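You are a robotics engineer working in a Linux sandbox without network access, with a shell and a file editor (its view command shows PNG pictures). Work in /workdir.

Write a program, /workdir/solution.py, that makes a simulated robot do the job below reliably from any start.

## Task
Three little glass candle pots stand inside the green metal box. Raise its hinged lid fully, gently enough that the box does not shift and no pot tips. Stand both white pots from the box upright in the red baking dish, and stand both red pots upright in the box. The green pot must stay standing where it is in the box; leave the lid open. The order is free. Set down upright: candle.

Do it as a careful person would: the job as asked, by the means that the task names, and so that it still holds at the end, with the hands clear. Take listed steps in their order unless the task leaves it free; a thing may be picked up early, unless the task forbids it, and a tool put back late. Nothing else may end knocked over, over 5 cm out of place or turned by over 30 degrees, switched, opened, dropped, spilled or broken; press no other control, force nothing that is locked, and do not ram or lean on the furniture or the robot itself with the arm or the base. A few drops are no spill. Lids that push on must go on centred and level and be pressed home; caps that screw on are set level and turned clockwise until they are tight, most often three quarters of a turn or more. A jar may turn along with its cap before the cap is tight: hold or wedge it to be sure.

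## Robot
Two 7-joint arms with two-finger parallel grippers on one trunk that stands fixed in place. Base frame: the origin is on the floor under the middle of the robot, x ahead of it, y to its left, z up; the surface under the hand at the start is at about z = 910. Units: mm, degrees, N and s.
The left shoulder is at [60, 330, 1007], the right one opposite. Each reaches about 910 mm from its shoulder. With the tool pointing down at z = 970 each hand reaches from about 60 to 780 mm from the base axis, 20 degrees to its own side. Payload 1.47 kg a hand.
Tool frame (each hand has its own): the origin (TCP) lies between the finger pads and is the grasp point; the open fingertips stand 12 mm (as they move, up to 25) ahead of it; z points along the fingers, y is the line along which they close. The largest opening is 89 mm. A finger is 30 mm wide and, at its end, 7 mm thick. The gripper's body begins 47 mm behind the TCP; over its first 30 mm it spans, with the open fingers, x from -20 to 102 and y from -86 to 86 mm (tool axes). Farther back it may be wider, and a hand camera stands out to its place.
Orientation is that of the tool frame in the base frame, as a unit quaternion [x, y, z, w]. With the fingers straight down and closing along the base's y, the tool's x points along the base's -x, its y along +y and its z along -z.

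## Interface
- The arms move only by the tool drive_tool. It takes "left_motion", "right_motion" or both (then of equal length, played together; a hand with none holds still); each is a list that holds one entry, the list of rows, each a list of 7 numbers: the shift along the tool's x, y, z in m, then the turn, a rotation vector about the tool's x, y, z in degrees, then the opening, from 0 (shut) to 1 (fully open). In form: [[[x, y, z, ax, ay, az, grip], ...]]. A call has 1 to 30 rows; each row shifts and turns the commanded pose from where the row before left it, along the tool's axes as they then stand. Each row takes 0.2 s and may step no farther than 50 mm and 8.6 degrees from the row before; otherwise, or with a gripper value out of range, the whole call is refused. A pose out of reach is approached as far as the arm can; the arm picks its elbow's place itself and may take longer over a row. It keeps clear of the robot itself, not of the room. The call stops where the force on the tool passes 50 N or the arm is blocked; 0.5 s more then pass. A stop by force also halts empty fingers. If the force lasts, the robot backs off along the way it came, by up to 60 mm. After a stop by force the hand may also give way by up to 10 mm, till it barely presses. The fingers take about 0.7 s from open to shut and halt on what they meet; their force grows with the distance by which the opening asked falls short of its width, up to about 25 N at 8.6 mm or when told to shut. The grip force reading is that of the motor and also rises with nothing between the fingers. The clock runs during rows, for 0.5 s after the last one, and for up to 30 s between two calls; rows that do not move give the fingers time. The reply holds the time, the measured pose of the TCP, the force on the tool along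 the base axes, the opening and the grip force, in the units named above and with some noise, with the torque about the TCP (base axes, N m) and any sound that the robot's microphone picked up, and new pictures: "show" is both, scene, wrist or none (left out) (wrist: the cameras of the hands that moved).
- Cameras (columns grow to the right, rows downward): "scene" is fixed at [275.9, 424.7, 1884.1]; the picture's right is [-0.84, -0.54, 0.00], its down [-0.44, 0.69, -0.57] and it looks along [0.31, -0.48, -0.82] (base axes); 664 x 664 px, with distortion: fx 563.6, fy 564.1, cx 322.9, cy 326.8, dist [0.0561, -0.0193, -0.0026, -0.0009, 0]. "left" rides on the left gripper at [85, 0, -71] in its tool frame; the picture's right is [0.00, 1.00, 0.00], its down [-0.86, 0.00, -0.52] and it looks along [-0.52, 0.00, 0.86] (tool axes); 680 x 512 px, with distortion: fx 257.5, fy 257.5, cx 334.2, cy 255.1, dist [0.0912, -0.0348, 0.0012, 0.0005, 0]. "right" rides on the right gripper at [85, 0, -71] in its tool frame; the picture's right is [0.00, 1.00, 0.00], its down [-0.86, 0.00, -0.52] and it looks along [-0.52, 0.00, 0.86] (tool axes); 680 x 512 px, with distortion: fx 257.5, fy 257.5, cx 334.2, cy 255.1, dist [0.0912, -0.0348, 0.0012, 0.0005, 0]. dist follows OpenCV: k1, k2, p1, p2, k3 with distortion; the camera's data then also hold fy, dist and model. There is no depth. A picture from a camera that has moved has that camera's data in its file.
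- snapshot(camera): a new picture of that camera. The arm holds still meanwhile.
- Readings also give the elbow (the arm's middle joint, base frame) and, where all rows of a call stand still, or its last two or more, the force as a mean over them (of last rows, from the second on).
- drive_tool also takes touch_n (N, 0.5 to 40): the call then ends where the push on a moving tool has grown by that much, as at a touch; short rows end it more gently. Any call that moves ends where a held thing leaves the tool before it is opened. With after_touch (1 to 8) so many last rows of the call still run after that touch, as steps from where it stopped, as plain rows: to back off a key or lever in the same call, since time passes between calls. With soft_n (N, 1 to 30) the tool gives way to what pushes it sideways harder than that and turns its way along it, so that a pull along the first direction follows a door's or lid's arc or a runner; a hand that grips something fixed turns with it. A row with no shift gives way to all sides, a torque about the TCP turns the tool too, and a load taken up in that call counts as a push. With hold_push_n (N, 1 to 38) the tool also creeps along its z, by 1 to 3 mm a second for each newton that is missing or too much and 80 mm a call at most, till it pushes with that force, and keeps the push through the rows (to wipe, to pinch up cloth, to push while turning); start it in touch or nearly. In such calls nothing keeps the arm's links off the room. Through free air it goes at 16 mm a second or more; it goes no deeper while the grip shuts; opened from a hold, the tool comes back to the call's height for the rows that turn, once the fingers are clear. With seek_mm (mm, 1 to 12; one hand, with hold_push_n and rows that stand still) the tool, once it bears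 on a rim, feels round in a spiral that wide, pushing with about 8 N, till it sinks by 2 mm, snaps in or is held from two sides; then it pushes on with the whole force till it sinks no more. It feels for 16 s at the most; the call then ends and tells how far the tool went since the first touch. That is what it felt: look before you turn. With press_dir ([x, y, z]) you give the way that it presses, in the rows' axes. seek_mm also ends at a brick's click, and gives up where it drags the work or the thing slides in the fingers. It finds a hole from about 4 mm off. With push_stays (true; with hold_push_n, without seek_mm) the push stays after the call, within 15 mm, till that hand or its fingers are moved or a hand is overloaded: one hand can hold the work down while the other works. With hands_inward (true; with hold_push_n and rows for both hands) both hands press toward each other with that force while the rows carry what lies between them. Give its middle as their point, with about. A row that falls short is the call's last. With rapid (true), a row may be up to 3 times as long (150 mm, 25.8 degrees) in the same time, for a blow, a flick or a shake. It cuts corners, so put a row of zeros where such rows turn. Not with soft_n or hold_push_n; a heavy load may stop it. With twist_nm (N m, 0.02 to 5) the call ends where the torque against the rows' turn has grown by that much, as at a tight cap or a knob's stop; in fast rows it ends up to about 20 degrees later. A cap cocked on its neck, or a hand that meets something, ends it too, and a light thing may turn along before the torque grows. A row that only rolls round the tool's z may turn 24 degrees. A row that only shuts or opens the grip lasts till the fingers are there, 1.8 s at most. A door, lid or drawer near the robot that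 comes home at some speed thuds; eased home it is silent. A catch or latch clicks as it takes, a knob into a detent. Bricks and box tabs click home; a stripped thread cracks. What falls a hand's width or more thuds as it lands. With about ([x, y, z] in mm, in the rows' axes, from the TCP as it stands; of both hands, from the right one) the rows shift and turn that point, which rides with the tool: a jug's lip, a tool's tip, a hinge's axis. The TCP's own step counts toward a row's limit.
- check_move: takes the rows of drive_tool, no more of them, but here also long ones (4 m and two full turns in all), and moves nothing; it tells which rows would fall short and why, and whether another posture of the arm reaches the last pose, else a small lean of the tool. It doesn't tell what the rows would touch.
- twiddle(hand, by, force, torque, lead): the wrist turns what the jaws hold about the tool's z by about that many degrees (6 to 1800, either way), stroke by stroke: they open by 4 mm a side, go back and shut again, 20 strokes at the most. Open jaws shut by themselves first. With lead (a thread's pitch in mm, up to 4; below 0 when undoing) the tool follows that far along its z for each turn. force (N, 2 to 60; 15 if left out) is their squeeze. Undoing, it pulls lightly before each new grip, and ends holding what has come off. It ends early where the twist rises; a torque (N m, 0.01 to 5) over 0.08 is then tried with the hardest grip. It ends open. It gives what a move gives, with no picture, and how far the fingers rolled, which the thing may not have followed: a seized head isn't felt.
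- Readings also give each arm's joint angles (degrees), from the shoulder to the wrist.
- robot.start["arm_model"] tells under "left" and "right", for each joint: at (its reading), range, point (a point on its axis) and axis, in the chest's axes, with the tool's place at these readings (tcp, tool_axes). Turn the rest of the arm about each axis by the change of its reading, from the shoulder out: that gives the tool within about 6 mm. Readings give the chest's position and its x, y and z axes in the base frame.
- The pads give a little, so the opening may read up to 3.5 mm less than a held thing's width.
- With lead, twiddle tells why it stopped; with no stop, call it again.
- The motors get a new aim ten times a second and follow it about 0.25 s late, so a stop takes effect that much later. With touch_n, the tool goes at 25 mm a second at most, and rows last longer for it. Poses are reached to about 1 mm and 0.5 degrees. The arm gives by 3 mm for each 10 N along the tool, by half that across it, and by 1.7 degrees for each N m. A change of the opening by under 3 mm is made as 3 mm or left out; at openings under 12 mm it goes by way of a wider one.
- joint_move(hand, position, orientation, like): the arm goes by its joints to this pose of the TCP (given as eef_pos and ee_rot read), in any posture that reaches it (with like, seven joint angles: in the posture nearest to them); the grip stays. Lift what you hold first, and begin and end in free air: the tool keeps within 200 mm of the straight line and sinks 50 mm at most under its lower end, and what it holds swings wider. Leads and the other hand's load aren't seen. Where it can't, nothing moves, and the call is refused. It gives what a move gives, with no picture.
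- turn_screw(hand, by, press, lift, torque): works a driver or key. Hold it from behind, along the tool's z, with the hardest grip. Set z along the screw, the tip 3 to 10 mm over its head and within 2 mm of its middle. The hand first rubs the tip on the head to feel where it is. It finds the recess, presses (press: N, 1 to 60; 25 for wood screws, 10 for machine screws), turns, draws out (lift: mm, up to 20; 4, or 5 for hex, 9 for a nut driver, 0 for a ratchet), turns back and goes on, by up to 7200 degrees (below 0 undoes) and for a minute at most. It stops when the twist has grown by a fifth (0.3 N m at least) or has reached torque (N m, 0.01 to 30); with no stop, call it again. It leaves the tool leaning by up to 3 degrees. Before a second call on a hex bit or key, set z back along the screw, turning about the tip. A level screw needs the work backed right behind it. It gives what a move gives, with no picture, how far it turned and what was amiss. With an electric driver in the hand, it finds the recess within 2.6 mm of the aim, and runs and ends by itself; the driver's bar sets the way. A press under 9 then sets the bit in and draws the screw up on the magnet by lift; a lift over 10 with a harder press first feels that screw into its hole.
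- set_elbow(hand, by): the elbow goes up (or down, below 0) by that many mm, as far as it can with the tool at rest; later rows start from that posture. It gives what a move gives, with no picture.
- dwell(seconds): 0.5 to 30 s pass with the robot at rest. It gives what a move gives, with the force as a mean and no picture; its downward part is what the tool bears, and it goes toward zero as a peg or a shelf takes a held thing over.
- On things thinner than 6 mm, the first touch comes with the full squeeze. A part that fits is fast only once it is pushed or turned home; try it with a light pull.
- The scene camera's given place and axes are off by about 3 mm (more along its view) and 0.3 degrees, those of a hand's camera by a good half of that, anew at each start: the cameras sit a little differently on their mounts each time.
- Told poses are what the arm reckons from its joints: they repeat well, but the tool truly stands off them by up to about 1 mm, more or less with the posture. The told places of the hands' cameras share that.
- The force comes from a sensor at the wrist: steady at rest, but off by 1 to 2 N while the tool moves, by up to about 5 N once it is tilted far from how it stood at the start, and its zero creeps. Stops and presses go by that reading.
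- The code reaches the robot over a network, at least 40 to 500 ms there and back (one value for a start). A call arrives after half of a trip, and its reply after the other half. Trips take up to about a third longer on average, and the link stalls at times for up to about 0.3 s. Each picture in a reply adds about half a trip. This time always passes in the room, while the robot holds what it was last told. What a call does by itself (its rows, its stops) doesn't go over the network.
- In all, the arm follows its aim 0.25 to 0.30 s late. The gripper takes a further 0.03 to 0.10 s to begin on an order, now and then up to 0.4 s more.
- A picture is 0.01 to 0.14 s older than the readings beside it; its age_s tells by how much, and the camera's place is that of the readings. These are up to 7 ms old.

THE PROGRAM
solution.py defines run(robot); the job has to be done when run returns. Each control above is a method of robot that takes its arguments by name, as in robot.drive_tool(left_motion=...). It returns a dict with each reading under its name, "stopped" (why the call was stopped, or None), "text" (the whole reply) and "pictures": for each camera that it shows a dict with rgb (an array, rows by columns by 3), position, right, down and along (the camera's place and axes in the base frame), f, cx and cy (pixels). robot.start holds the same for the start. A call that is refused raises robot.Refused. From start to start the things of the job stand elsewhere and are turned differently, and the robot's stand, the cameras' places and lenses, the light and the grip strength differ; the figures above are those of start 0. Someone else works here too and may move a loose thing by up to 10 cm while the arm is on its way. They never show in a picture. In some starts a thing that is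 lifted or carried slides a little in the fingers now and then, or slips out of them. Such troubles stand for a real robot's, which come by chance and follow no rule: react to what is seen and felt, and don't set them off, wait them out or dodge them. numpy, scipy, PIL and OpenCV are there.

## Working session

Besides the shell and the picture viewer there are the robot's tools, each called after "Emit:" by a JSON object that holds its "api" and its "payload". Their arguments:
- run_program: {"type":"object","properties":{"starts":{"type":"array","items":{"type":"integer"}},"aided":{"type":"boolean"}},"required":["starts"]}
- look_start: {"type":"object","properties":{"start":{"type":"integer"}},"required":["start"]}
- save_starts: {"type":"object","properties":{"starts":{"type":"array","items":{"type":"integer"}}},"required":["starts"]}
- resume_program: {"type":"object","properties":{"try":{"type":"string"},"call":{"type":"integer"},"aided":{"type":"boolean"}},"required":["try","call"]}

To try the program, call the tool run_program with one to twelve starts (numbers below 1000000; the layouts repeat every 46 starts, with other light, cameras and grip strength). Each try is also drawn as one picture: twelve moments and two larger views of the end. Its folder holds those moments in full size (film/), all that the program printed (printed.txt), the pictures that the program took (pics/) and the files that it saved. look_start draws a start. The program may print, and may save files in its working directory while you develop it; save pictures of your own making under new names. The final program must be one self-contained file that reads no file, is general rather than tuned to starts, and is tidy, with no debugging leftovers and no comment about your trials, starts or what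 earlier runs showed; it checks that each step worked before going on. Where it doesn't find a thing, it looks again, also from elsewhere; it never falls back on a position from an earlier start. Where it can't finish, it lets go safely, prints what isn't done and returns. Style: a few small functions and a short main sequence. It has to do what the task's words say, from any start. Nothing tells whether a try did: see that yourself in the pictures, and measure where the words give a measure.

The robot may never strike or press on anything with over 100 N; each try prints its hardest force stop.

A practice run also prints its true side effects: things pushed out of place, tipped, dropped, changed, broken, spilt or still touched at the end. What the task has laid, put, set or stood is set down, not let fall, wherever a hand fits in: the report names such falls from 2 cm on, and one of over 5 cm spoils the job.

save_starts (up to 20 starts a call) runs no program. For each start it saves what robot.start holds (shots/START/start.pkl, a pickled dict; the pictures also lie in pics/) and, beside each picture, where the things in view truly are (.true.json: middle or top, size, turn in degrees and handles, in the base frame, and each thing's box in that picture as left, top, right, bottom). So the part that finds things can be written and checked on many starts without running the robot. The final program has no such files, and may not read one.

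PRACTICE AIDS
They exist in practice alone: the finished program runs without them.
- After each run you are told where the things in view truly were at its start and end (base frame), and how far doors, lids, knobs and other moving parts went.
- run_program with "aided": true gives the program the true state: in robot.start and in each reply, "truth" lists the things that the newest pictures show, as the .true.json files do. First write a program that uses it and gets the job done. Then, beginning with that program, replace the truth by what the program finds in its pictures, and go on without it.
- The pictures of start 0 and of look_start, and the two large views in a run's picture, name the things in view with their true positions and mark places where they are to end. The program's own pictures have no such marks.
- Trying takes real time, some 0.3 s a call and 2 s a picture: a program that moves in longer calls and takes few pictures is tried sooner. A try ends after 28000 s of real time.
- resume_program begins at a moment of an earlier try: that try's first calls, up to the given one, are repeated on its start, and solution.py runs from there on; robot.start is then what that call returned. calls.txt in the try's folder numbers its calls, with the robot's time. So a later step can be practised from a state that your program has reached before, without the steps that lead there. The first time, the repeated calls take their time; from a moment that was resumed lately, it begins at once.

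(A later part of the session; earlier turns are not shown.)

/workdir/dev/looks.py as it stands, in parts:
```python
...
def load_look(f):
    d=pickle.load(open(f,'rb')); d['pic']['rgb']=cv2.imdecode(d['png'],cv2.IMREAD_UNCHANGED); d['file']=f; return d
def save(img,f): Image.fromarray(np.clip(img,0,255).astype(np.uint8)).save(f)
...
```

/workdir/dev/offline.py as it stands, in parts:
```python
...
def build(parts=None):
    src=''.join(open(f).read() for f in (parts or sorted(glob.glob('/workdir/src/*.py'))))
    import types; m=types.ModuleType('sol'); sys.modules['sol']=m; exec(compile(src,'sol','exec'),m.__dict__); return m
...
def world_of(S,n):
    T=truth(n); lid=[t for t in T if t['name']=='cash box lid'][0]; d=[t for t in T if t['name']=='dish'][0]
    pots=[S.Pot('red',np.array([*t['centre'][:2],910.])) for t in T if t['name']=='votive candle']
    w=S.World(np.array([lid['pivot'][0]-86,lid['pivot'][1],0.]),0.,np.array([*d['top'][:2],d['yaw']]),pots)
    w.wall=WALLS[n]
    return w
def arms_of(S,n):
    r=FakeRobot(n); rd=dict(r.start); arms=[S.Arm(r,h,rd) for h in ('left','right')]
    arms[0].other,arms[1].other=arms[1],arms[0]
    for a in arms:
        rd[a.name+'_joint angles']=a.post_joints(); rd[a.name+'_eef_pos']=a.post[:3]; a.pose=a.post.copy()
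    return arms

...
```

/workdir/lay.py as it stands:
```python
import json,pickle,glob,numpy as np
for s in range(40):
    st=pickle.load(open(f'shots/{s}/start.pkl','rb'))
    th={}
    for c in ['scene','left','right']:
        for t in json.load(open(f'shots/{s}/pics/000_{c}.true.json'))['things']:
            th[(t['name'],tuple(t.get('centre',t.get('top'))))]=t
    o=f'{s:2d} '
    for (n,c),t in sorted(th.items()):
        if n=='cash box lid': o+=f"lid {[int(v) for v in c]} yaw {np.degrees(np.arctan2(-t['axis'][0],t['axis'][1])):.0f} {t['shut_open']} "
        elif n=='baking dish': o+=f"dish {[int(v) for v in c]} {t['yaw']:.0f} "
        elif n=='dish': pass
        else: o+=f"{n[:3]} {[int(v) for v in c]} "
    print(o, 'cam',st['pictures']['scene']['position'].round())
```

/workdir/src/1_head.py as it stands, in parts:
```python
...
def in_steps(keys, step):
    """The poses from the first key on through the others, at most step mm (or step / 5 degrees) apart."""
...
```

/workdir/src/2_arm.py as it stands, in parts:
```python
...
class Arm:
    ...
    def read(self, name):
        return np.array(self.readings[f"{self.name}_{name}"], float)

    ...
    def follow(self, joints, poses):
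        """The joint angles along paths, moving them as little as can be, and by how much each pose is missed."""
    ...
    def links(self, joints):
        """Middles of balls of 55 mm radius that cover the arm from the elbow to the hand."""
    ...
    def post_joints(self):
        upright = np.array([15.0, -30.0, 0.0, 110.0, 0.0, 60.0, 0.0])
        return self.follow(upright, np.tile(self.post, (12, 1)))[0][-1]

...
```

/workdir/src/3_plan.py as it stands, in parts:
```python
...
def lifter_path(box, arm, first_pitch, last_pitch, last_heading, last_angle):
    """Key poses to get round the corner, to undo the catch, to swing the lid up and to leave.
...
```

```bash
cd /workdir && cat src/6_steps.py dev/aid_hook.py dev/log_hook.py dev/looks.py dev/offline.py dev/sum.py
```

```text
# ---------------------------------------------------------------- the steps

def go_home(arm, world):
    """Back to the post, and into the posture that the plans start from."""
    if not np.allclose(arm.pose, arm.post):
        travel(arm, world, arm.post)
        if np.abs(arm.joints - arm.post_joints()).max() > 15:
            arm.take_post()


def feel_front(arm, box):
    """Creep ahead until the inner finger meets the box's front wall, then ease off it."""
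    free, ahead = arm.read("ft_force"), turn_about(UP, box[2])[:, X]
    for _ in range(12):
        arm.move(moved(arm.pose, ahead), rest=2)
        if (free - arm.read("ft_force")) @ ahead > 1.1:
            touched = arm.measured()[0] @ ahead
            arm.move(moved(arm.pose, -1.7 * ahead), rest=2)
            return touched
    raise Setback("the finger did not find the front of the box")


def press_sides(arms, box, free, push):
    """Step both hands toward that push on the box's side walls. Tells the weaker one's push."""
    def pushes():
        return (free - [arm.read("ft_force") for arm in arms]) @ axes

    axes = turn_about(UP, box[2])
    steps = 0.35 * ([(0, -arm.side * push, -push / 8) for arm in arms] - pushes())
    move_both(arms, [moved(arm.pose, axes @ np.clip(step, -3, 3)) for arm, step in zip(arms, steps)])
    return min(-arm.side * force[Y] for arm, force in zip(arms, pushes()))


def undo_catch(arms, box, pry):
    """Hold the box down between both hands, as the catch would lift it whole, and ease the lip up.

    Tells where the box stands, going by the touches."""
    lifter, (ahead, across, _) = arms[0], turn_about(UP, box[2]).T
    front = feel_front(lifter, box)
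    free = np.array([arm.read("ft_force") for arm in arms])
    if not any(press_sides(arms, box, free, 2.6) > 1.1 for _ in range(16)):
        raise Setback("the fingers did not find the sides of the box")
    touching = [arm.pose for arm in arms]
    box = box + ahead * (front - pry[0][:3] @ ahead) + across * ((lifter.measured()[0] - pry[0][:3]) @ across)
    try:
        for push in (6, 10, 14, 18, 22, 22):
            press_sides(arms, box, free, push)
        for before, after in zip(pry, pry[1:]):
            move_both(arms, [lifter.pose + after - before, arms[1].pose], rows=8)
    finally:
        move_both(arms, [touching[0] + pry[-1] - pry[0], touching[1]], rows=8)
    return box


def raise_lid(arm, world, lift, hold):
    """One hand steadies the box; the other lifts the lid by its lip and eases it over to its stop."""
    travel(arm, world, np.array([world.box[0] - 60, world.box[1], 1090, 0, 31, 0, WIDE]))
    world = look_at_box(arm, world)
    (come, pry, _, _), holder = lifter_path(world.box, arm, *lift), holder_path(world.box, arm.other, *hold)
    travel(arm, world, come[0])
    travel(arm.other, world, holder[0])
    arm.move(come[0], rest=2)
    check_box(arm, world)
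    for hand, keys in ((arm, come), (arm.other, holder)):
        hand.home_in(keys[0])
        hand.move(*keys[1:], step=5, touch_n=4, rest=2)
    free = arm.read("ft_force")[Z]
    _, _, swing, leave = lifter_path(undo_catch([arm, arm.other], world.box, pry), arm, *lift)
    arm.other.move(*holder[::-1], step=10)
    arm.move(*swing[:3], step=4, rest=2)
    if not 0.7 < free - arm.read("ft_force")[Z] < 4.2:
        arm.drive(*swing[1::-1], *pry[::-1], *come[::-1], step=4)
        raise Setback("the lid did not come up with the finger")
    arm.move(*swing[3:], step=7, rest=2)
    arm.move(leave[0], step=4, rest=4)
    arm.move(leave[1], step=15)


def holds_pot(arm):
    return arm.pose[GAP] < 40 < arm.read("finger_gap") < 54


def take_up(arm, world, pot, descent):
    travel(arm, world, descent[0])
    arm.move(descent[0], rest=2)
    seen = look_at_pot(arm, world, pot)
    if seen is None or np.linalg.norm(seen.foot - pot.foot) > 12:
        raise Setback(f"the {pot.colour} pot is not where it was")
    over, near, grip = moved(descent, seen.foot - pot.foot)
    arm.move(over, near, grip, step=6, touch_n=6)
    arm.move(moved(grip, gap=GRIP_SHUT), step=6, rest=3)
    if not holds_pot(arm):
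        raise Setback(f"the fingers missed the {pot.colour} pot")
    arm.move(moved(near, gap=GRIP_SHUT), moved(over, gap=GRIP_SHUT), step=10, rest=2)


def set_down(arm, world, place):
    """Carry the held pot over a free spot, lower it until it stands, and let go."""
    tilt = arm.pose[TILT]
    load = pot_points(tilt)
    for _ in range(3):
        puts = rank_descents(arm, world, free_spots(world, place), tilt, load)
        ways = (moved(way, gap=GRIP_SHUT) for _, way in puts[:10])
        way = next((way for way in ways if route(arm, world, arm.joints, arm.pose, way[0], load)), None)
        if way is None:
            raise Setback(f"no free spot for the pot in the {place}")
        travel(arm, world, way[0], load)
        arm.move(way[0], rest=2)
        world, shift = look_at_place(arm, world, place, way[2])
        if np.linalg.norm(shift) < 10:
            break
    over, near, stand = moved(way, shift)
    if not holds_pot(arm):
        raise Setback("the pot slipped out of the fingers")
    arm.move(over, near, step=10, rest=2)
    touched = arm.drive(moved(stand, -6 * UP), step=2, touch_n=3)
    arm.move(moved(arm.pose, gap=GRIP_OPEN), step=6, rest=2)
    arm.move(moved(near, gap=GRIP_OPEN), moved(over, gap=GRIP_OPEN), step=12)


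def carry(arm, world, pot, descent, place):
    take_up(arm, world, pot, descent)
    set_down(arm, world.without(pot), place)


GOAL = {"white": "dish", "red": "box"}


def due(world):
    return [pot for pot in world.pots
            if pot.colour in GOAL and not (pot.upright and world.place_of(pot.foot) == GOAL[pot.colour])]


def next_step(arms, world):
    """The function and the arguments of the step to take now."""
    pots = sorted(due(world), key=lambda pot: (pot.colour != "white", -pot.foot[X]))
    if world.lid < LID_OPEN:
        unhindered = plan_lid(arms, replace(world, pots=[]))[0]
        for pot in pots:
            if (blocks_lid(world, pot) or plan_lid(arms, replace(world, pots=[pot]))[0] > unhindered + 4
                    or not plan_carry(arms, replace(world, lid=LID_OPEN), pot, "box")):
                aside = plan_carry(arms, world, pot, "counter")
                if aside:
                    return carry, (aside[1], world, pot, aside[2], "counter")
        cost, arm, lift, hold = plan_lid(arms, world)
        if np.isinf(cost):
            raise Setback("no way to raise the lid")
        return raise_lid, (arm, world, lift, hold)
    for pot in pots:
        for place in (GOAL[pot.colour], "counter"):
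            plan = plan_carry(arms, world, pot, place)
            if plan:
                return carry, (plan[1], world, pot, plan[2], place)
    raise Setback("no way to move the pots that are left")


def run(robot):
    readings = dict(robot.start)
    arms = [Arm(robot, name, readings) for name in SIDE]
    arms[0].other, arms[1].other = arms[1], arms[0]
    for arm in arms:
        arm.take_post()
    for _ in range(12):
        world = survey(arms)
        if world.lid == LID_OPEN and not due(world):
            return
        step, arguments = next_step(arms, world)
        try:
            step(*arguments)
        except Setback as setback:
            print(setback)
            arm = arguments[0]
            arm.drive(moved(arm.pose, gap=max(arm.pose[GAP], GRIP_OPEN)), rest=2)
            arm.drive(moved(arm.pose, (0, 0, max(0, 1050 - arm.pose[Z]))), step=10)
        after = replace(world, lid=LID_OPEN) if step is raise_lid else world.without(arguments[2])
        for arm in (arguments[0].other, arguments[0]):
            go_home(arm, after)


# ======== true state in place of perception
def _snap(arm, cam=None):
    r = arm.robot.snapshot(camera=cam or arm.name)
    return r['truth'], View(r['pictures'][cam or arm.name])
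_DONE=set()
def _pots(T, views, world):
    out=[]
    for t in T:
        if t['name']!='votive candle': continue
        foot=np.array([*t['centre'][:2], t['foot_top_z'][0]],float)
        if any(np.linalg.norm(foot-p.foot)<10 for p in out): continue
        if t['tilt']>10: print('TILTED',t)
        col=None
        if world.place_of(foot)=='box' and abs(foot[1]-world.box[1])<20: col='green'
        elif world.place_of(foot)=='dish': col='white'
        elif world.place_of(foot)=='counter': col='red'
        else: col='white' if any(np.linalg.norm((from_frame(world.box,[0,y,0])-foot)[:2])<12 and y not in _DONE for y in (-75,75)) else 'red'
        out.append(Pot(col,foot))
    return out
def _frames(T, world):
    for t in T:
        if t['name']=='cash box lid':
            yaw=np.degrees(np.arctan2(-t['axis'][0],t['axis'][1]))
            world.box=np.r_[(np.array(t['pivot'])-turn_about(UP,yaw)@[86,0,0])[:2],yaw]; world.lid=105. if t['now']>100 else 0.
        if t['name']=='dish': world.dish=np.array([*t['top'][:2],t['yaw']])
    return world
def survey(arms):
    looks=[_snap(a) for a in arms]; T=sum([l[0] for l in looks],[]); views=[l[1] for l in looks]
    w=_frames(T,World(None,0,None,[],find_wall(views)))
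    w.pots=[p for p in _pots(T,views,w) if w.lid or w.place_of(p.foot)!='box']
    if w.lid:
        for y in (-75,75):
            if not any(np.linalg.norm((from_frame(w.box,[0,y,0])-p.foot)[:2])<30 for p in w.pots): _DONE.add(y)
    return w
def look_at_box(arm, world):
    arm.move(arm.pose,rest=2)
    return _frames(_snap(arm)[0],replace(world))
def check_box(arm, world):
    _snap(arm)
def look_at_pot(arm, world, pot):
    T,v=_snap(arm)
    return min(_pots(T,[v],world),key=lambda p:np.linalg.norm(p.foot-pot.foot),default=None)
def look_at_place(arm, world, place, pose):
    T,v=_snap(arm); new=_frames(T,replace(world))
    print('HELD',[(np.array(t['centre'])-arm.read('eef_pos'),t['tilt']) for t in T if t['name']=='votive candle' and t['centre'][2]>970])
    a,b=(world.dish,new.dish) if place=='dish' else (world.box,new.box)
    return new, from_frame(b,to_frame(a,pose[:3]))-pose[:3]


# ======== development logging
import pickle as _pk, re as _re, time as _time
np.set_printoptions(precision=1, suppress=True, linewidth=200)
class _Logged:
    def __init__(s, robot):
        s._r = robot; s.start = robot.start; s.Refused = robot.Refused; s.n = 0; s.truth = robot.start.get('truth'); s.last = dict(robot.start); s.k=0
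    def __getattr__(s, name):
        f = getattr(s._r, name)
        def call(**kw):
            import sys
            r = f(**kw); s.k+=1
            s.last.update(r); s.truth = r.get('truth', s.truth)
            fr = sys._getframe(1); names=[]
            while fr and fr.f_code.co_name not in ('run',): names.append(fr.f_code.co_name); fr=fr.f_back
            tag='/'.join(n for n in names[::-1] if n not in ('drive','move','<listcomp>','<genexpr>'))
            if name in ('drive_tool','joint_move'):
                h = kw.get('hand') or ('left' if 'left_motion' in kw else 'right')
                extra = {k: v for k, v in r.items() if not _re.match(r'(left|right)(_| joints allow)|chest|truth|pictures|text|time|stopped', k)}
                lid = [(t['now'], t['pivot'][:2]) for t in (s.truth or []) if t['name']=='cash box lid'] if 'lid' in tag else ''
                print(f"#{s.k} {r['time']:.0f}s {tag} {h[0]} {np.array(r[h+'_eef_pos'])} F{r[h+'_ft_force']} g{r[h+'_finger_gap']}/{r[h+'_gripper_force']:.0f} q{np.array(r[h+'_joint angles']).round().astype(int)}", (r['stopped'] or '')[:70], extra or '', lid, f"R{r['right_eef_pos']} F{r['right_ft_force']}" if 'left_motion' in kw and 'right_motion' in kw else '')
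            for c, p in (r.get('pictures') or {}).items():
                s.n += 1
                _pk.dump(dict(cam=c, pic={k:v for k,v in p.items() if k!='rgb'}, png=cv2.imencode('.png',p['rgb'])[1], truth=r.get('truth'), tag=tag, call=s.k,
                              readings={k: v for k, v in s.last.items() if k not in ('pictures','truth','text','arm_model')}), open(f'look{s.n:03d}.pkl', 'wb'))
            return r
        return call
_run = run
_next = next_step
def next_step(arms, world):
    t=_time.process_time()
    print('WORLD box', world.box, 'lid', world.lid, 'dish', world.dish, 'wall', world.wall, [(p.colour, p.foot.round(1).tolist(), '' if p.upright else p.axis.round(2)) for p in world.pots])
    step, a = _next(arms, world)
    print('STEP', step.__name__, a[0].name, [(x.colour, x.foot) if isinstance(x, Pot) else x[2] if isinstance(x,np.ndarray) else x for x in a[2:]], f'{_time.process_time()-t:.1f}s')
    return step, a
def run(robot):
    _run(_Logged(robot))
    print('END'+' '*1500)
import pickle,cv2,glob,numpy as np
from PIL import Image
def load_look(f):
    d=pickle.load(open(f,'rb')); d['pic']['rgb']=cv2.imdecode(d['png'],cv2.IMREAD_UNCHANGED); d['file']=f; return d
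def save(img,f): Image.fromarray(np.clip(img,0,255).astype(np.uint8)).save(f)
def rect(view,x0,x1,y0,y1,z,res):
    x=np.arange(x1,x0,-res); y=np.arange(y1,y0,-res)
    g=np.stack(np.broadcast_arrays(x[:,None],y,z),-1).astype(float)
    return cv2.remap(view.rgb,view.project(g).astype(np.float32),None,cv2.INTER_LINEAR)
import sys,json,pickle,time,glob,numpy as np
ns={}
def build(parts=None):
    src=''.join(open(f).read() for f in (parts or sorted(glob.glob('/workdir/src/*.py'))))
    import types; m=types.ModuleType('sol'); sys.modules['sol']=m; exec(compile(src,'sol','exec'),m.__dict__); return m
class FakeRobot:
    def __init__(s,n): s.start=pickle.load(open(f'/workdir/shots/{n}/start.pkl','rb'))
def truth(n):
    th={}
    for c in ['scene','left','right']:
        for t in json.load(open(f'/workdir/shots/{n}/pics/000_{c}.true.json'))['things']:
            th[(t['name'],tuple(t.get('centre',t.get('top'))))]=t
    return list(th.values())
def world_of(S,n):
    T=truth(n); lid=[t for t in T if t['name']=='cash box lid'][0]; d=[t for t in T if t['name']=='dish'][0]
    pots=[S.Pot('red',np.array([*t['centre'][:2],910.])) for t in T if t['name']=='votive candle']
    w=S.World(np.array([lid['pivot'][0]-86,lid['pivot'][1],0.]),0.,np.array([*d['top'][:2],d['yaw']]),pots)
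    w.wall=WALLS[n]
    return w
def arms_of(S,n):
    r=FakeRobot(n); rd=dict(r.start); arms=[S.Arm(r,h,rd) for h in ('left','right')]
    arms[0].other,arms[1].other=arms[1],arms[0]
    for a in arms:
        rd[a.name+'_joint angles']=a.post_joints(); rd[a.name+'_eef_pos']=a.post[:3]; a.pose=a.post.copy()
    return arms

import os
WALLS=json.load(open('/workdir/dev/walls.json')) if os.path.exists('/workdir/dev/walls.json') else None
import sys,glob,re
for d in sorted(glob.glob(f'/workdir/runs/{int(sys.argv[1]):03d}_*'),key=lambda d:int(d.split('start')[-1])):
    if len(sys.argv)>2 and d.split('start')[-1] not in sys.argv[2:]: continue
    print('==',d.split('/')[-1])
    for l in open(d+'/printed.txt'):
        l=l.rstrip()
        if l.startswith('#'):
            if 'heard' in l or ('stopped' in l and 'set_down' not in l): print('   ',l[:230])
        elif l.startswith('WORLD'): w=l
        elif l.startswith('STEP'): print(re.sub(r'np\.float64|array|\s(?=\s)','',l)[:150], re.search(r'box \[[^\]]*\]',w).group(0))
        elif l.startswith('HELD'): pass
        elif l.strip(): print(l[:200])
```

```bash
cd /workdir && python dev/sum.py 24 20 5 | cut -c1-260; python lay.py
```

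```text
== 024_start5
STEP raise_lid left [(33, 46, 0, 100), (-58, -15, 62)] 6.5s box [ 550. -133.   -0.]
    #19 45s raise_lid r [ 527.6 -265.6 1002.3] F[0.2, 0.4, 1.0] g88.8/0 q[ 40 -22 -33 140 -15  31 -87] stopped in row 21 (right hand): the force on the tool changed by as mu  [(-0.0, [636.0, -133.0])]
the right hand's move ended early: stopped in row 21 (right hand): the force on the tool changed by as much as was asked; the commanded pose now lies on the row's line, as far along as the tool got
STEP raise_lid left [(33, 46, 0, 100), (-58, -15, 62)] 6.8s box [ 550. -133.   -0.]
    #40 97s raise_lid r [ 528.1 -265.3 1002.2] F[0.2, -0.2, 1.3] g88.8/0 q[ 41 -21 -33 140 -15  32 -87] stopped in row 21 (right hand): the force on the tool changed by as mu  [(-0.0, [636.0, -133.0])]
the right hand's move ended early: stopped in row 21 (right hand): the force on the tool changed by as much as was asked; the commanded pose now lies on the row's line, as far along as the tool got
STEP raise_lid left [(33, 46, 0, 100), (-58, -15, 62)] 6.6s box [ 551. -133.   -0.]
    #61 148s raise_lid r [ 529.8 -265.5 1001.9] F[0.8, 0.7, 1.5] g88.8/0 q[ 41 -21 -33 140 -15  31 -87] stopped in row 21 (right hand): the force on the tool changed by as mu  [(-0.0, [637.0, -133.0])]
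the right hand's move ended early: stopped in row 21 (right hand): the force on the tool changed by as much as was asked; the commanded pose now lies on the row's line, as far along as the tool got
STEP raise_lid left [(33, 46, 0, 100), (-58, -15, 62)] 6.7s box [ 551. -133.   -0.]
    #82 199s raise_lid r [ 529.5 -265.7 1002.5] F[0.7, 0.2, 1.3] g88.8/0 q[ 41 -21 -34 140 -15  31 -88] stopped in row 21 (right hand): the force on the tool changed by as mu  [(-0.0, [637.0, -133.0])]
the right hand's move ended early: stopped in row 21 (right hand): the force on the tool changed by as much as was asked; the commanded pose now lies on the row's line, as far along as the tool got
STEP raise_lid left [(33, 46, 0, 100), (-58, -15, 62)] 6.8s box [ 552. -133.   -0.]
    #103 251s raise_lid r [ 530.9 -265.6 1002.4] F[0.6, 0.1, 0.8] g88.8/0 q[ 42 -21 -34 139 -15  31 -87] stopped in row 21 (right hand): the force on the tool changed by as mu  [(-0.0, [638.0, -133.0])]
the right hand's move ended early: stopped in row 21 (right hand): the force on the tool changed by as much as was asked; the commanded pose now lies on the row's line, as far along as the tool got
STEP raise_lid left [(33, 46, 0, 100), (-58, -15, 62)] 6.2s box [ 553.  -133.1   -0.6]
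    #124 302s raise_lid r [ 530.4 -264.8 1002.6] F[0.2, 0.2, 1.5] g88.8/0 q[ 42 -21 -34 140 -15  31 -87] stopped in row 21 (right hand): the force on the tool changed by as mu  [(-0.0, [639.0, -134.0])]
the right hand's move ended early: stopped in row 21 (right hand): the force on the tool changed by as much as was asked; the commanded pose now lies on the row's line, as far along as the tool got
STEP raise_lid left [(33, 46, 0, 100), (-58, -15, 62)] 6.6s box [ 554.  -133.1   -0.6]
    #145 353s raise_lid r [ 530.6 -265.5 1002.4] F[0.4, 0.2, 1.0] g88.8/0 q[ 42 -21 -34 139 -15  31 -87] stopped in row 21 (right hand): the force on the tool changed by as mu  [(-0.0, [640.0, -134.0])]
the right hand's move ended early: stopped in row 21 (right hand): the force on the tool changed by as much as was asked; the commanded pose now lies on the row's line, as far along as the tool got
STEP raise_lid left [(33, 46, 0, 100), (-58, -15, 62)] 6.9s box [ 554.  -133.1   -0.6]
    #166 404s raise_lid r [ 531.1 -265.9 1002.6] F[0.7, 0.3, 0.6] g88.8/1 q[ 42 -21 -34 139 -16  31 -86] stopped in row 21 (right hand): the force on the tool changed by as mu  [(-0.0, [640.0, -134.0])]
the right hand's move ended early: stopped in row 21 (right hand): the force on the tool changed by as much as was asked; the commanded pose now lies on the row's line, as far along as the tool got
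STEP raise_lid left [(33, 46, 0, 100), (-58, -15, 62)] 6.2s box [ 554.  -133.1   -0.6]
    #187 455s raise_lid r [ 531.1 -265.1 1002.4] F[0.7, 0.5, 1.0] g88.8/0 q[ 42 -21 -34 139 -16  31 -86] stopped in row 21 (right hand): the force on the tool changed by as mu  [(-0.0, [640.0, -134.0])]
the right hand's move ended early: stopped in row 21 (right hand): the force on the tool changed by as much as was asked; the commanded pose now lies on the row's line, as far along as the tool got
STEP raise_lid left [(33, 46, 0, 100), (-58, -15, 62)] 6.6s box [ 555.  -133.1   -0.6]
    #208 506s raise_lid r [ 532.7 -264.9 1002.5] F[0.2, 0.4, 1.0] g88.8/0 q[ 42 -21 -34 139 -15  31 -86] stopped in row 21 (right hand): the force on the tool changed by as mu  [(-0.0, [641.0, -134.0])]
the right hand's move ended early: stopped in row 21 (right hand): the force on the tool changed by as much as was asked; the commanded pose now lies on the row's line, as far along as the tool got
STEP raise_lid left [(33, 46, 0, 100), (-58, -15, 62)] 6.3s box [ 556.  -132.3   -1.1]
    #229 557s raise_lid r [ 532.5 -264.4 1002.5] F[0.6, 0.0, 1.4] g88.8/0 q[ 42 -21 -34 139 -16  31 -86] stopped in row 21 (right hand): the force on the tool changed by as mu  [(-0.0, [642.0, -134.0])]
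the right hand's move ended early: stopped in row 21 (right hand): the force on the tool changed by as much as was asked; the commanded pose now lies on the row's line, as far along as the tool got
STEP raise_lid left [(33, 46, 0, 100), (-58, -15, 62)] 6.8s box [ 557.  -133.3   -1.1]
    #250 608s raise_lid r [ 533.4 -265.5 1002.4] F[1.2, 0.9, 1.4] g88.8/0 q[ 42 -20 -34 139 -16  31 -86] stopped in row 21 (right hand): the force on the tool changed by as mu  [(-0.0, [643.0, -135.0])]
the right hand's move ended early: stopped in row 21 (right hand): the force on the tool changed by as much as was asked; the commanded pose now lies on the row's line, as far along as the tool got
END
== 024_start20
STEP raise_lid left [(48, 40, 0, 100), (-58, -35, 52)] 6.7s box [702.  50.  -0.]
STEP carry right [('white', ([705., -27., 914.])), ([705. , -27. , 954. , 85.2, 22. , 0. , 62. ]), 'dish'] 0.6s box [704.   49.1   0.6]
    #61 153s carry/take_up r [699.6 -27.7 992.2] F[0.8, -1.5, 1.4] g61.3/1 q[ 31  45 -24  54  38  77 -77] stopped in row 15 (right hand): the force on the tool changed by as mu
the right hand's move ended early: stopped in row 15 (right hand): the force on the tool changed by as much as was asked; the commanded pose now lies on the row's line, as far along as the tool got
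STEP carry right [('white', ([706., -29., 914.])), ([706., -29., 954., 85., 22., 0., 62.]), 'dish'] 0.6s box [704.   49.1   0.6]
    #70 171s carry/take_up r [702.7 -29.9 991. ] F[0.3, -1.2, 0.2] g62.4/0 q[ 31  46 -24  54  38  77 -77] stopped in row 15 (right hand): the force on the tool changed by as mu
the right hand's move ended early: stopped in row 15 (right hand): the force on the tool changed by as much as was asked; the commanded pose now lies on the row's line, as far along as the tool got
STEP carry right [('white', ([706., -29., 914.])), ([706., -29., 954., 85., 22., 0., 62.]), 'dish'] 0.6s box [704.   49.1   0.6]
    #79 190s carry/take_up r [701.8 -29.2 991. ] F[0.6, -1.2, 0.1] g60.8/0 q[ 31  46 -25  54  39  77 -77] stopped in row 15 (right hand): the force on the tool changed by as mu
the right hand's move ended early: stopped in row 15 (right hand): the force on the tool changed by as much as was asked; the commanded pose now lies on the row's line, as far along as the tool got
STEP carry right [('white', ([706., -29., 914.])), ([706., -29., 954., 85., 22., 0., 62.]), 'dish'] 0.6s box [704.   49.1   0.6]
    #88 209s carry/take_up r [702.4 -30.5 990.4] F[0.5, -1.4, 0.0] g61.3/0 q[ 32  46 -27  54  41  78 -78] stopped in row 15 (right hand): the force on the tool changed by as mu
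the right hand's move ended early: stopped in row 15 (right hand): the force on the tool changed by as much as was asked; the commanded pose now lies on the row's line, as far along as the tool got
STEP carry right [('white', ([705., -30., 914.])), ([705. , -30. , 954. , 84.9, 22. , 0. , 62. ]), 'dish'] 0.6s box [704.   49.1   0.6]
    #97 228s carry/take_up r [703.7 -30.8 992. ] F[0.6, -1.0, 0.5] g62.4/0 q[ 32  47 -29  52  42  79 -78] stopped in row 16 (right hand): the force on the tool changed by as mu
the right hand's move ended early: stopped in row 16 (right hand): the force on the tool changed by as much as was asked; the commanded pose now lies on the row's line, as far along as the tool got
STEP carry right [('white', ([706., -30., 914.])), ([706. , -30. , 954. , 84.9, 22. , 0. , 62. ]), 'dish'] 0.6s box [704.   49.1   0.6]
    #106 246s carry/take_up r [703.3 -30.4 990.9] F[0.3, -0.9, 0.5] g61.6/0 q[ 28  46 -20  53  35  77 -76] stopped in row 15 (right hand): the force on the tool changed by as mu
the right hand's move ended early: stopped in row 15 (right hand): the force on the tool changed by as much as was asked; the commanded pose now lies on the row's line, as far along as the tool got
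STEP carry right [('white', ([706., -30., 914.])), ([706. , -30. , 954. , 84.9, 22. , 0. , 62. ]), 'dish'] 0.6s box [704.   49.1   0.6]
    #115 265s carry/take_up r [701.7 -31.1 990.6] F[0.3, -0.9, 0.4] g62.4/0 q[ 31  45 -24  54  39  77 -77] stopped in row 15 (right hand): the force on the tool changed by as mu
the right hand's move ended early: stopped in row 15 (right hand): the force on the tool changed by as much as was asked; the commanded pose now lies on the row's line, as far along as the tool got
STEP carry right [('white', ([706., -30., 914.])), ([706. , -30. , 954. , 84.9, 22. , 0. , 62. ]), 'dish'] 0.6s box [704.   49.1   0.6]
    #124 283s carry/take_up r [702.5 -31.9 990.9] F[0.7, -1.4, 0.4] g61.6/0 q[ 32  46 -26  54  40  78 -78] stopped in row 16 (right hand): the force on the tool changed by as mu
the right hand's move ended early: stopped in row 16 (right hand): the force on the tool changed by as much as was asked; the commanded pose now lies on the row's line, as far along as the tool got
STEP carry right [('white', ([706., -32., 914.])), ([706. , -32. , 954. , 84.8, 22. , 0. , 62. ]), 'dish'] 0.6s box [704.   49.1   0.6]
    #133 302s carry/take_up r [701.7 -32.6 990.3] F[0.2, -1.2, -0.2] g62.4/0 q[ 33  46 -29  55  42  78 -78] stopped in row 15 (right hand): the force on the tool changed by as mu
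the right hand's move ended early: stopped in row 15 (right hand): the force on the tool changed by as much as was asked; the commanded pose now lies on the row's line, as far along as the tool got
STEP carry right [('white', ([705., -32., 914.])), ([705. , -32. , 954. , 84.8, 22. , 0. , 62. ]), 'dish'] 0.6s box [704.   49.1   0.6]
STEP carry left [('white', ([703., 123., 914.])), ([703. , 123. , 954. , -77.8, 22. , 0. , 62. ]), 'dish'] 1.0s box [704.   49.1   0.6]
END
 0 dish [509, -330, 939] -171 lid [630, 0, 986] yaw -0 [0.0, 105.0] vot [725, 281, 937] vot [861, 195, 937]  cam [ 276.  425. 1884.]
 1 lid [648, -123, 986] yaw -0 [0.0, 105.0] vot [549, 292, 937] vot [889, 230, 937]  cam [ 309. -811. 1660.]
 2 dish [542, -316, 939] 157 cas [604, 0, 936] lid [602, 0, 986] yaw -0 [0.0, 105.0] vot [588, 374, 937] vot [787, 146, 937]  cam [ 283. -741. 1693.]
 3 dish [500, -284, 939] 0 cas [550, -14, 936] lid [548, -14, 986] yaw -0 [0.0, 105.0] vot [425, 192, 937] vot [768, 331, 937]  cam [ 191.  681. 1756.]
 4 lid [698, 0, 986] yaw -0 [0.0, 105.0] vot [533, 338, 937] vot [912, 210, 937]  cam [ 324. -588. 1848.]
 5 dish [506, -363, 939] 2 cas [550, -133, 936] lid [548, -133, 986] yaw -0 [0.0, 105.0] vot [373, 181, 937] vot [751, 289, 937]  cam [ 490. -702. 1898.]
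 6 cas [613, -50, 936] lid [611, -50, 986] yaw -0 [0.0, 105.0] vot [624, 327, 937] vot [719, 325, 937]  cam [ 573. -661. 1906.]
 7 dish [407, -212, 939] 175 cas [585, 50, 936] lid [583, 50, 986] yaw -0 [0.0, 105.0] vot [391, 222, 937] vot [747, 438, 937]  cam [  -38. -1218.  2171.]
 8 lid [583, -50, 986] yaw -0 [0.0, 105.0] vot [690, 183, 937] vot [693, 286, 937]  cam [   88. -1343.  2214.]
 9 dish [550, -332, 939] 0 cas [600, -62, 936] lid [598, -62, 986] yaw -0 [0.0, 105.0] vot [476, 280, 937] vot [711, 230, 937]  cam [ 186.  590. 1697.]
10 dish [530, -285, 939] -176 cas [546, 0, 936] lid [544, 0, 986] yaw -0 [0.0, 105.0] vot [460, 339, 937] vot [625, 378, 937]  cam [ 708. -663. 1724.]
11 lid [648, 53, 986] yaw -0 [0.0, 105.0] vot [423, 274, 937] vot [783, 157, 937]  cam [ 452. -626. 1872.]
12 cas [600, -46, 936] lid [598, -46, 986] yaw -0 [0.0, 105.0] vot [439, 384, 937] vot [801, 125, 937]  cam [ 735. -580. 1856.]
13 cas [600, 18, 936] lid [598, 18, 986] yaw -0 [0.0, 105.0] vot [386, 294, 937] vot [656, 310, 937]  cam [ 347.  675. 1780.]
14 lid [746, 50, 986] yaw -0 [0.0, 105.0] vot [602, 125, 937] vot [809, 392, 937]  cam [ 400. -617. 1827.]
15 dish [472, -198, 939] 176 lid [598, 80, 986] yaw -0 [0.0, 105.0] vot [664, 260, 937] vot [787, 268, 937]  cam [ 102. -539. 1732.]
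16 dish [591, -161, 939] 39 lid [648, 167, 986] yaw -0 [0.0, 105.0] vot [440, 382, 937] vot [535, 387, 937]  cam [ 664. -402. 1866.]
17 dish [444, -242, 939] -85 lid [653, 0, 986] yaw -0 [0.0, 105.0] vot [454, 300, 937] vot [507, 145, 937]  cam [ 723. -721. 2132.]
18 dish [544, -229, 939] -50 cas [550, 178, 936] lid [548, 178, 986] yaw -0 [0.0, 105.0] vot [658, 414, 937] vot [777, 384, 937]  cam [-425. 1065. 2149.]
19 cas [550, 51, 936] lid [548, 51, 986] yaw -0 [0.0, 105.0] vot [359, 164, 937] vot [807, 320, 937]  cam [  84. -778. 1785.]
20 dish [510, -86, 939] 86 lid [700, 50, 986] yaw -0 [0.0, 105.0] vot [703, 267, 937] vot [757, 433, 937]  cam [ 430. -819. 1775.]
21 dish [473, -246, 939] 3 cas [509, 0, 936] lid [507, 0, 986] yaw -0 [0.0, 105.0] vot [449, 196, 937] vot [655, 317, 937]  cam [ 746. -566. 1784.]
22 dish [565, -325, 939] 167 lid [598, -72, 986] yaw -0 [0.0, 105.0] vot [545, 371, 937] vot [688, 268, 937]  cam [ 243. -776. 1607.]
23 dish [485, -270, 939] 0 cas [535, 0, 936] lid [533, 0, 986] yaw -0 [0.0, 105.0] vot [489, 232, 937] vot [642, 170, 937]  cam [ 189.  629. 2105.]
24 dish [473, -286, 939] 165 cas [566, 0, 936] lid [564, 0, 986] yaw -0 [0.0, 105.0] vot [414, 12, 937] vot [778, 161, 937]  cam [ 349.  599. 1736.]
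25 dish [555, -335, 939] 6 lid [648, -74, 986] yaw -0 [0.0, 105.0] vot [468, 384, 937] vot [494, 74, 937]  cam [ 442. -607. 1859.]
26 dish [569, -288, 939] -55 cas [600, 35, 936] lid [598, 35, 986] yaw -0 [0.0, 105.0] vot [378, 234, 937] vot [774, 236, 937]  cam [ 355.  651. 1783.]
27 dish [537, -179, 939] 162 cas [550, 152, 936] lid [548, 152, 986] yaw -0 [0.0, 105.0] vot [335, 415, 937] vot [557, 396, 937]  cam [ 114.  961. 1994.]
28 dish [585, -316, 939] -28 cas [600, 8, 936] lid [598, 8, 986] yaw -0 [0.0, 105.0] vot [411, 175, 937] vot [773, 324, 937]  cam [ 334.  689. 1807.]
29 dish [482, -261, 939] 0 cas [550, -18, 936] lid [548, -18, 986] yaw -0 [0.0, 105.0] vot [580, 417, 937] vot [636, 338, 937]  cam [ 289. -490. 1868.]
30 dish [492, -370, 939] 115 cas [550, -32, 936] lid [548, -32, 986] yaw -0 [0.0, 105.0] vot [336, 202, 937] vot [699, 106, 937]  cam [  113. -1079.  1960.]
31 cas [600, -47, 936] lid [598, -47, 986] yaw -0 [0.0, 105.0] vot [390, 57, 937] vot [573, 224, 937]  cam [ 727. -597. 1757.]
32 lid [598, -30, 986] yaw -0 [0.0, 105.0] vot [538, 427, 937] vot [828, 334, 937]  cam [ 352. -457. 1923.]
33 cas [600, 20, 936] lid [598, 20, 986] yaw -0 [0.0, 105.0] vot [438, 248, 937] vot [513, 232, 937]  cam [ 328.  517. 1791.]
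34 dish [487, -240, 939] 176 cas [559, 0, 936] lid [557, 0, 986] yaw -0 [0.0, 105.0] vot [638, 207, 937] vot [741, 331, 937]  cam [ 726. -796. 2099.]
35 lid [648, -74, 986] yaw -0 [0.0, 105.0] vot [429, 220, 937] vot [911, 193, 937]  cam [ 641. -706. 1878.]
36 lid [631, -50, 986] yaw -0 [0.0, 105.0] vot [420, 112, 937] vot [599, 277, 937]  cam [  303. -1043.  1978.]
37 dish [479, -141, 939] -36 lid [598, 160, 986] yaw -0 [0.0, 105.0] vot [510, 336, 937] vot [659, 383, 937]  cam [ 543. -494. 1840.]
38 dish [471, -326, 939] 14 cas [600, 72, 936] lid [598, 72, 986] yaw -0 [0.0, 105.0] vot [455, 118, 937] vot [740, 270, 937]  cam [ 201.  631. 1733.]
39 lid [624, -50, 986] yaw -0 [0.0, 105.0] vot [556, 337, 937] vot [789, 246, 937]  cam [  356. -1052.  1951.]
```

```bash
cd /workdir && grep -n "take_up\|STEP" runs/024_start20/printed.txt | sed -n 1,22p | cut -c1-220; ls runs/024_start20 | head -30; ls runs/024_start20/film runs/024_start5/film
```

```text
6:STEP raise_lid left [(48, 40, 0, 100), (-58, -35, 52)] 6.7s
55:STEP carry right [('white', array([705., -27., 914.])), array([705. , -27. , 954. ,  85.2,  22. ,   0. ,  62. ]), 'dish'] 0.6s
56:#58 147s carry/take_up/travel r [ 659.   -27.2 1043.8] F[0.4, -0.9, 0.2] g61.3/0 q[ 34  35 -23  62  35  79 -75]    
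57:#59 149s carry/take_up r [ 659.   -27.2 1043.8] F[0.6, -0.9, -0.1] g61.3/0 q[ 34  35 -23  62  35  79 -75]    
58:#61 153s carry/take_up r [699.6 -27.7 992.2] F[0.8, -1.5, 1.4] g61.3/1 q[ 31  45 -24  54  38  77 -77] stopped in row 15 (right hand): the force on the tool changed by as mu   
64:STEP carry right [('white', array([706., -29., 914.])), array([706., -29., 954.,  85.,  22.,   0.,  62.]), 'dish'] 0.6s
65:#67 166s carry/take_up/travel r [ 661.   -28.7 1044.4] F[0.7, -0.8, 0.5] g62.4/0 q[ 36  36 -26  62  37  80 -75]    
66:#68 167s carry/take_up r [ 660.9  -28.9 1044.3] F[0.8, -0.6, 0.2] g62.4/0 q[ 36  36 -26  62  37  80 -75]    
67:#70 171s carry/take_up r [702.7 -29.9 991. ] F[0.3, -1.2, 0.2] g62.4/0 q[ 31  46 -24  54  38  77 -77] stopped in row 15 (right hand): the force on the tool changed by as mu   
73:STEP carry right [('white', array([706., -29., 914.])), array([706., -29., 954.,  85.,  22.,   0.,  62.]), 'dish'] 0.6s
74:#76 184s carry/take_up/travel r [ 660.4  -28.5 1044.5] F[0.1, -1.0, 0.5] g63.6/0 q[ 35  36 -25  62  36  79 -75]    
75:#77 186s carry/take_up r [ 660.3  -28.7 1044.6] F[0.4, -0.7, 0.1] g63.6/0 q[ 35  35 -25  62  36  79 -75]    
76:#79 190s carry/take_up r [701.8 -29.2 991. ] F[0.6, -1.2, 0.1] g60.8/0 q[ 31  46 -25  54  39  77 -77] stopped in row 15 (right hand): the force on the tool changed by as mu   
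82:STEP carry right [('white', array([706., -29., 914.])), array([706., -29., 954.,  85.,  22.,   0.,  62.]), 'dish'] 0.6s
83:#85 203s carry/take_up/travel r [ 661.4  -29.  1044.7] F[0.2, -1.2, 0.1] g61.3/0 q[ 36  36 -27  62  37  80 -76]    
84:#86 205s carry/take_up r [ 661.4  -29.1 1044.8] F[0.3, -1.2, 0.1] g61.3/0 q[ 36  36 -27  62  37  80 -76]    
85:#88 209s carry/take_up r [702.4 -30.5 990.4] F[0.5, -1.4, 0.0] g61.3/0 q[ 32  46 -27  54  41  78 -78] stopped in row 15 (right hand): the force on the tool changed by as mu   
91:STEP carry right [('white', array([705., -30., 914.])), array([705. , -30. , 954. ,  84.9,  22. ,   0. ,  62. ]), 'dish'] 0.6s
92:#94 222s carry/take_up/travel r [ 660.4  -29.6 1045.1] F[0.4, -0.9, 0.5] g62.4/0 q[ 39  36 -32  62  40  80 -77]    
93:#95 223s carry/take_up r [ 660.3  -29.8 1045.1] F[0.1, -0.9, 0.4] g62.4/0 q[ 39  36 -32  62  40  80 -77]    
94:#97 228s carry/take_up r [703.7 -30.8 992. ] F[0.6, -1.0, 0.5] g62.4/0 q[ 32  47 -29  52  42  79 -78] stopped in row 16 (right hand): the force on the tool changed by as mu   
100:STEP carry right [('white', array([706., -30., 914.])), array([706. , -30. , 954. ,  84.9,  22. ,   0. ,  62. ]), 'dish'] 0.6s
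calls.txt
film
film.png
look001.pkl
look002.pkl
look003.pkl
look004.pkl
look005.pkl
look006.pkl
look007.pkl
look008.pkl
look009.pkl
look010.pkl
look011.pkl
look012.pkl
look013.pkl
look014.pkl
look015.pkl
look016.pkl
look017.pkl
look018.pkl
look019.pkl
look020.pkl
look021.pkl
look022.pkl
look023.pkl
look024.pkl
look025.pkl
look026.pkl
look027.pkl
runs/024_start20/film:
00_0s.png
01_28s.png
02_56s.png
03_73s.png
04_95s.png
05_120s.png
06_147s.png
07_184s.png
08_222s.png
09_265s.png
10_332s.png
11_387s.png

runs/024_start5/film:
00_0s.png
01_38s.png
02_71s.png
03_97s.png
04_130s.png
05_174s.png
06_214s.png
07_276s.png
08_345s.png
09_408s.png
10_506s.png
11_623s.png
```

```bash
cd /workdir && cat dev/t4.py dev/t5.py dev/t2.py dev/walls.json; export OMP_NUM_THREADS=1; python dev/t5.py 18 | cut -c1-200 | head -70
```

```text
import sys; sys.path.insert(0,'dev')
from offline import *
from dataclasses import replace
S=build(); np.set_printoptions(precision=0,suppress=True,linewidth=200)
for n in map(int,sys.argv[1:]):
    try: w=world_of(S,n)
    except IndexError: print(n,'no dish'); continue
    t0=time.time(); arms=arms_of(S,n); w.wall=max(w.wall,w.box[0]+260)
    o=f'{n} box {w.box} dish {w.dish} '
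    for ww in (w,replace(w,pots=[])):
        p=S.plan_lid(arms,ww); o+=' | '+('NONE' if p is None else f'{p[1].name[0]} c{p[0]:.1f} {np.round(p[2])} {p[3]}')
    print(o,f'{time.time()-t0:.0f}s',flush=True)
import sys; sys.path.insert(0,'dev')
from offline import *
from dataclasses import replace
from itertools import product
S=build(); np.set_printoptions(precision=0,suppress=True,linewidth=200)
def detail(arm,w,keys):
    keys=[np.array(k) for k in keys]
    j=arm.follow(arm.post_joints(), S.in_steps([arm.post, keys[0]], 70))[0][-1]
    P=S.in_steps([keys[0],*keys],25); tr,miss=arm.follow(j,P)
    loc,need=S.hand_points(P[:,6]); hand=loc@np.swapaxes(S.tool_axes(P),-1,-2)+P[:,None,:3]; L=arm.links(tr)
    r=(S.off_things(w,hand)-need); i=np.unravel_index(r.argmin(),r.shape)
    return f'hand {r.min():.1f}@{i[0]} pt{loc[i]} floor {(hand[...,2]-914-need).min():.0f} link {np.minimum(S.off_things(w,L),L[...,2]-910).min()-70:.0f} miss {miss.max():.1f} slack {np.minimum(tr-arm.range[:,0],arm.range[:,1]-tr).min(0)} bend {tr[:,3].min():.0f}-{tr[:,3].max():.0f} q6 {np.abs(tr[:,5]).min():.0f} swing {np.abs(np.diff(tr,axis=0)).max():.0f}'
for n in map(int,sys.argv[1:]):
    w=world_of(S,n); arms=arms_of(S,n); w.wall=max(w.wall,w.box[0]+260); w=replace(w,lid=None,pots=[]); print(n,w.wall)
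    for a in arms:
        for p in (33,41,48): print(' lift',a.name,p,detail(a,w,sum(S.lifter_path(w.box,a,p,40,0,100),[])))
        for h,p in ((-55,52),(-90,62)): print(' hold',a.name,h,p,detail(a,w,S.holder_path(w.box,a,-58,h,p)))
print(arms[0].range.T)
import sys; sys.path.insert(0,'dev')
from offline import *
from dataclasses import replace
S=build(); np.set_printoptions(precision=0,suppress=True,linewidth=200)
def f(p): return 'NONE' if p is None else f'{p[1].name[0]} c{p[0]:.1f} '+(f'h{p[2][3]:.0f} t{p[2][4]:.0f}' if isinstance(p[2],np.ndarray) else str(np.round(p[2])))
for n in map(int,sys.argv[1:]):
    t0=time.time(); w=world_of(S,n); arms=arms_of(S,n)
    if n==0: print([a.post_joints() for a in arms])
    o=f'{n} lid: {f(S.plan_lid(arms,w))} |'
    ins=[S.Pot(c,S.from_frame(w.box,[0,y,914])) for c,y in (('white',-75),('green',0),('white',75))]
    wo=replace(w,lid=105.,pots=w.pots+ins)
    for p in (ins[0],ins[2]): o+=f' W {f(S.plan_carry(arms,wo,p,"dish"))}'
    wo=replace(w,lid=105.,pots=w.pots+ins[1:2])
    for p in w.pots:
        pl=S.plan_carry(arms,wo,p,"box"); o+=f' | R{p.foot[:2]} {f(pl)} {"BLOCKS" if S.blocks_lid(w,p) else ""}'
        if pl is None or pl[0]>10: o+=f' stage {f(S.plan_carry(arms,w,p,"counter"))}'
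    print(o,f'{time.time()-t0:.0f}s',flush=True)
[832.0, 858.0, 894.0, 866.0, 882.0, 928.0, 864.0, 870.0, 868.0, 922.0, 966.0, 976.0, 918.0, 972.0, 874.0, 964.0, 968.0, 814.0, 854.0, 862.0, 900.0, 912.0, 964.0, 848.0, 824.0, 892.0, 816.0, 862.0, 818.0, 866.0, 866.0, 920.0, 902.0, 812.0, 906.0, 966.0, 840.0, 814.0, 964.0, 914.0]18 854.0
 lift left 33 hand 86.1@61 pt[-15. -42.  18.] floor 13 link 40 miss 0.0 slack [151.  62. 118.  -1. 141.  63. 106.] bend 113-182 q6 0 swing 10
 lift left 41 hand 86.1@62 pt[-15. -42.  18.] floor 16 link 63 miss 0.0 slack [146.  63. 135.   3. 149.  82. 113.] bend 113-178 q6 0 swing 8
 lift left 48 hand 86.1@65 pt[-15. -42.  18.] floor 18 link 78 miss 0.0 slack [148.  65. 145.   8. 148.  96. 115.] bend 113-173 q6 1 swing 7
 hold left -55 52 hand 242.0@0 pt[-58. -28. -80.] floor 37 link 124 miss 0.0 slack [104.  67. 105.  43. 153. 123.  44.] bend 125-138 q6 38 swing 3
 hold left -90 62 hand 229.0@0 pt[-58. -28. -80.] floor 38 link 132 miss 0.0 slack [ 85.  66.  98.  60. 152.  97.  19.] bend 107-121 q6 66 swing 3
 lift right 33 hand 86.1@61 pt[-15.  42.  18.] floor 13 link 45 miss 0.0 slack [ 62.  63.  40.  44. 145.  88.  99.] bend 52-137 q6 0 swing 6
 lift right 41 hand 86.1@62 pt[-15.  42.  18.] floor 16 link 63 miss 0.0 slack [ 61.  70.  38.  48. 148.  96.  98.] bend 52-133 q6 1 swing 7
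 lift right 48 hand 86.1@65 pt[-15.  42.  18.] floor 18 link 78 miss 0.0 slack [ 60.  71.  35.  51. 149. 104.  96.] bend 52-130 q6 9 swing 9
 hold right -55 52 hand 66.8@5 pt[-15. -86. -52.] floor 37 link 92 miss 0.0 slack [102. 111. 140.  61. 138. 116.  40.] bend 115-120 q6 21 swing 5
 hold right -90 62 hand 78.5@5 pt[-15. -86. -52.] floor 38 link 112 miss 0.0 slack [ 97.  97. 124.  81. 128. 109.   5.] bend 92-100 q6 58 swing 2
[[-175. -116. -175.   -3. -175.  -95. -175.]
 [ 175.  118.  175.  181.  175.  178.  175.]]
```

```bash
cd /workdir && export OMP_NUM_THREADS=1; python dev/t4.py 18; cat runs/024_start18/printed.txt | cut -c1-250 | head -20
```

```text
18 box [550. 178.   0.] dish [ 544. -229.  -50.]  | r c23.7 [ 25.  46. -28. 100.] (-58, -55, 52) | r c23.7 [ 25.  46. -28. 100.] (-58, -55, 52) 3s
#1 4s take_post l [ 440.4  320.2 1230. ] F[0.0, 0.2, -0.2] g88.8/0 q[ 11 -49  -9 134   0  48 -10]    
#2 5s take_post l [ 439.7  319.3 1230.1] F[-0.1, 0.7, -0.3] g88.8/0 q[ 11 -50  -9 134   0  48 -10]    
#3 8s take_post r [ 439.7 -320.  1229.2] F[0.2, 0.4, 0.5] g88.8/0 q[ 12 -50  -9 134   0  48  -9]    
#4 9s take_post r [ 440.4 -319.5 1230.8] F[0.2, 0.2, 0.1] g88.8/0 q[ 12 -49  -9 134   0  49 -10]    
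WORLD box [550. 178.  -0.] lid 0.0 dish [ 544. -229.  -50.] wall 872.0 [('red', [777.0, 384.0, 910.0], ''), ('red', [658.0, 414.0, 910.0], '')]
Traceback (most recent call last):
  File "solution.py", line 824, in run
    _run(_Logged(robot))
    ~~~~^^^^^^^^^^^^^^^^
  File "solution.py", line 727, in run
    step, arguments = next_step(arms, world)
                      ~~~~~~~~~^^^^^^^^^^^^^
  File "solution.py", line 820, in next_step
    step, a = _next(arms, world)
              ~~~~~^^^^^^^^^^^^^
  File "solution.py", line 707, in next_step
```

```bash
cd /workdir && export OMP_NUM_THREADS=1; cat > dev/t6.py <<'E'
import sys; sys.path.insert(0,'dev')
from offline import *
from dataclasses import replace
S=build(); np.set_printoptions(precision=0,suppress=True,linewidth=200)
n=18; w=world_of(S,n); arms=arms_of(S,n); w.wall=872; w=replace(w,lid=None); a=arms[1]
for lh in (0,-28):
    keys=sum(S.lifter_path(w.box,a,33,46,lh,100),[])
    j=a.follow(a.post_joints(), S.in_steps([a.post, keys[0]], 70))[0][-1]
    P=S.in_steps([keys[0],*keys],25); tr,miss=a.follow(j,P); L=a.links(tr)
    rival=np.vstack([a.other.links(a.other.joints),a.other.read('eef_pos')]); own=np.concatenate([L,P[:,None,:3]],1)
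    d=np.linalg.norm(own[:,:,None]-rival,axis=-1); i=np.unravel_index(d.argmin(),d.shape); print(d.min(),i,own[i[:2]],rival[i[2]])
print(rival)
E
python dev/t6.py
```

```text
169.3780221887428 (np.int64(50), np.int64(6), np.int64(10)) [ 446.  151. 1219.] [ 440.  320. 1230.]
170.20645397199908 (np.int64(49), np.int64(6), np.int64(10)) [ 430.  151. 1212.] [ 440.  320. 1230.]
[[ 211.  357. 1343.]
 [ 141.  363. 1337.]
 [  72.  370. 1331.]
 [   3.  376. 1325.]
 [ -67.  383. 1319.]
 [-126.  388. 1314.]
 [ 340.  341. 1325.]
 [ 304.  349. 1359.]
 [ 268.  357. 1394.]
 [-123.  378. 1237.]
 [ 440.  320. 1230.]]
```

```bash
cd /workdir && export OMP_NUM_THREADS=1; cat > dev/lm.py <<'E'
"""montage of looks: lm.py out cols scale file..."""
import sys; sys.path.insert(0,'dev')
from looks import *
out,cols,sc=sys.argv[1],int(sys.argv[2]),float(sys.argv[3]); ims=[]
for f in sys.argv[4:]:
    d=load_look(f); im=cv2.resize(d['pic']['rgb'],(int(680*sc),int(512*sc)),interpolation=cv2.INTER_AREA).copy()
    cv2.putText(im,f.split('/')[-2][4:]+' '+f[-7:-4]+' '+d['tag'].split('/')[-2][:14] if '/' in d['tag'] else f,(3,12),0,0.4,(255,255,0),1); ims.append(im)
ims+= [ims[0]*0]*(-len(ims)%cols)
save(np.vstack([np.hstack(ims[i:i+cols]) for i in range(0,len(ims),cols)]),out)
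E
ls runs/020_start2/look* | wc -l; python dev/lm.py /tmp/m.png 3 0.75 runs/020_start2/look00{1,2,3,5,6,7,8}.pkl runs/020_start2/look01{5,6}.pkl
```

```text
33
```

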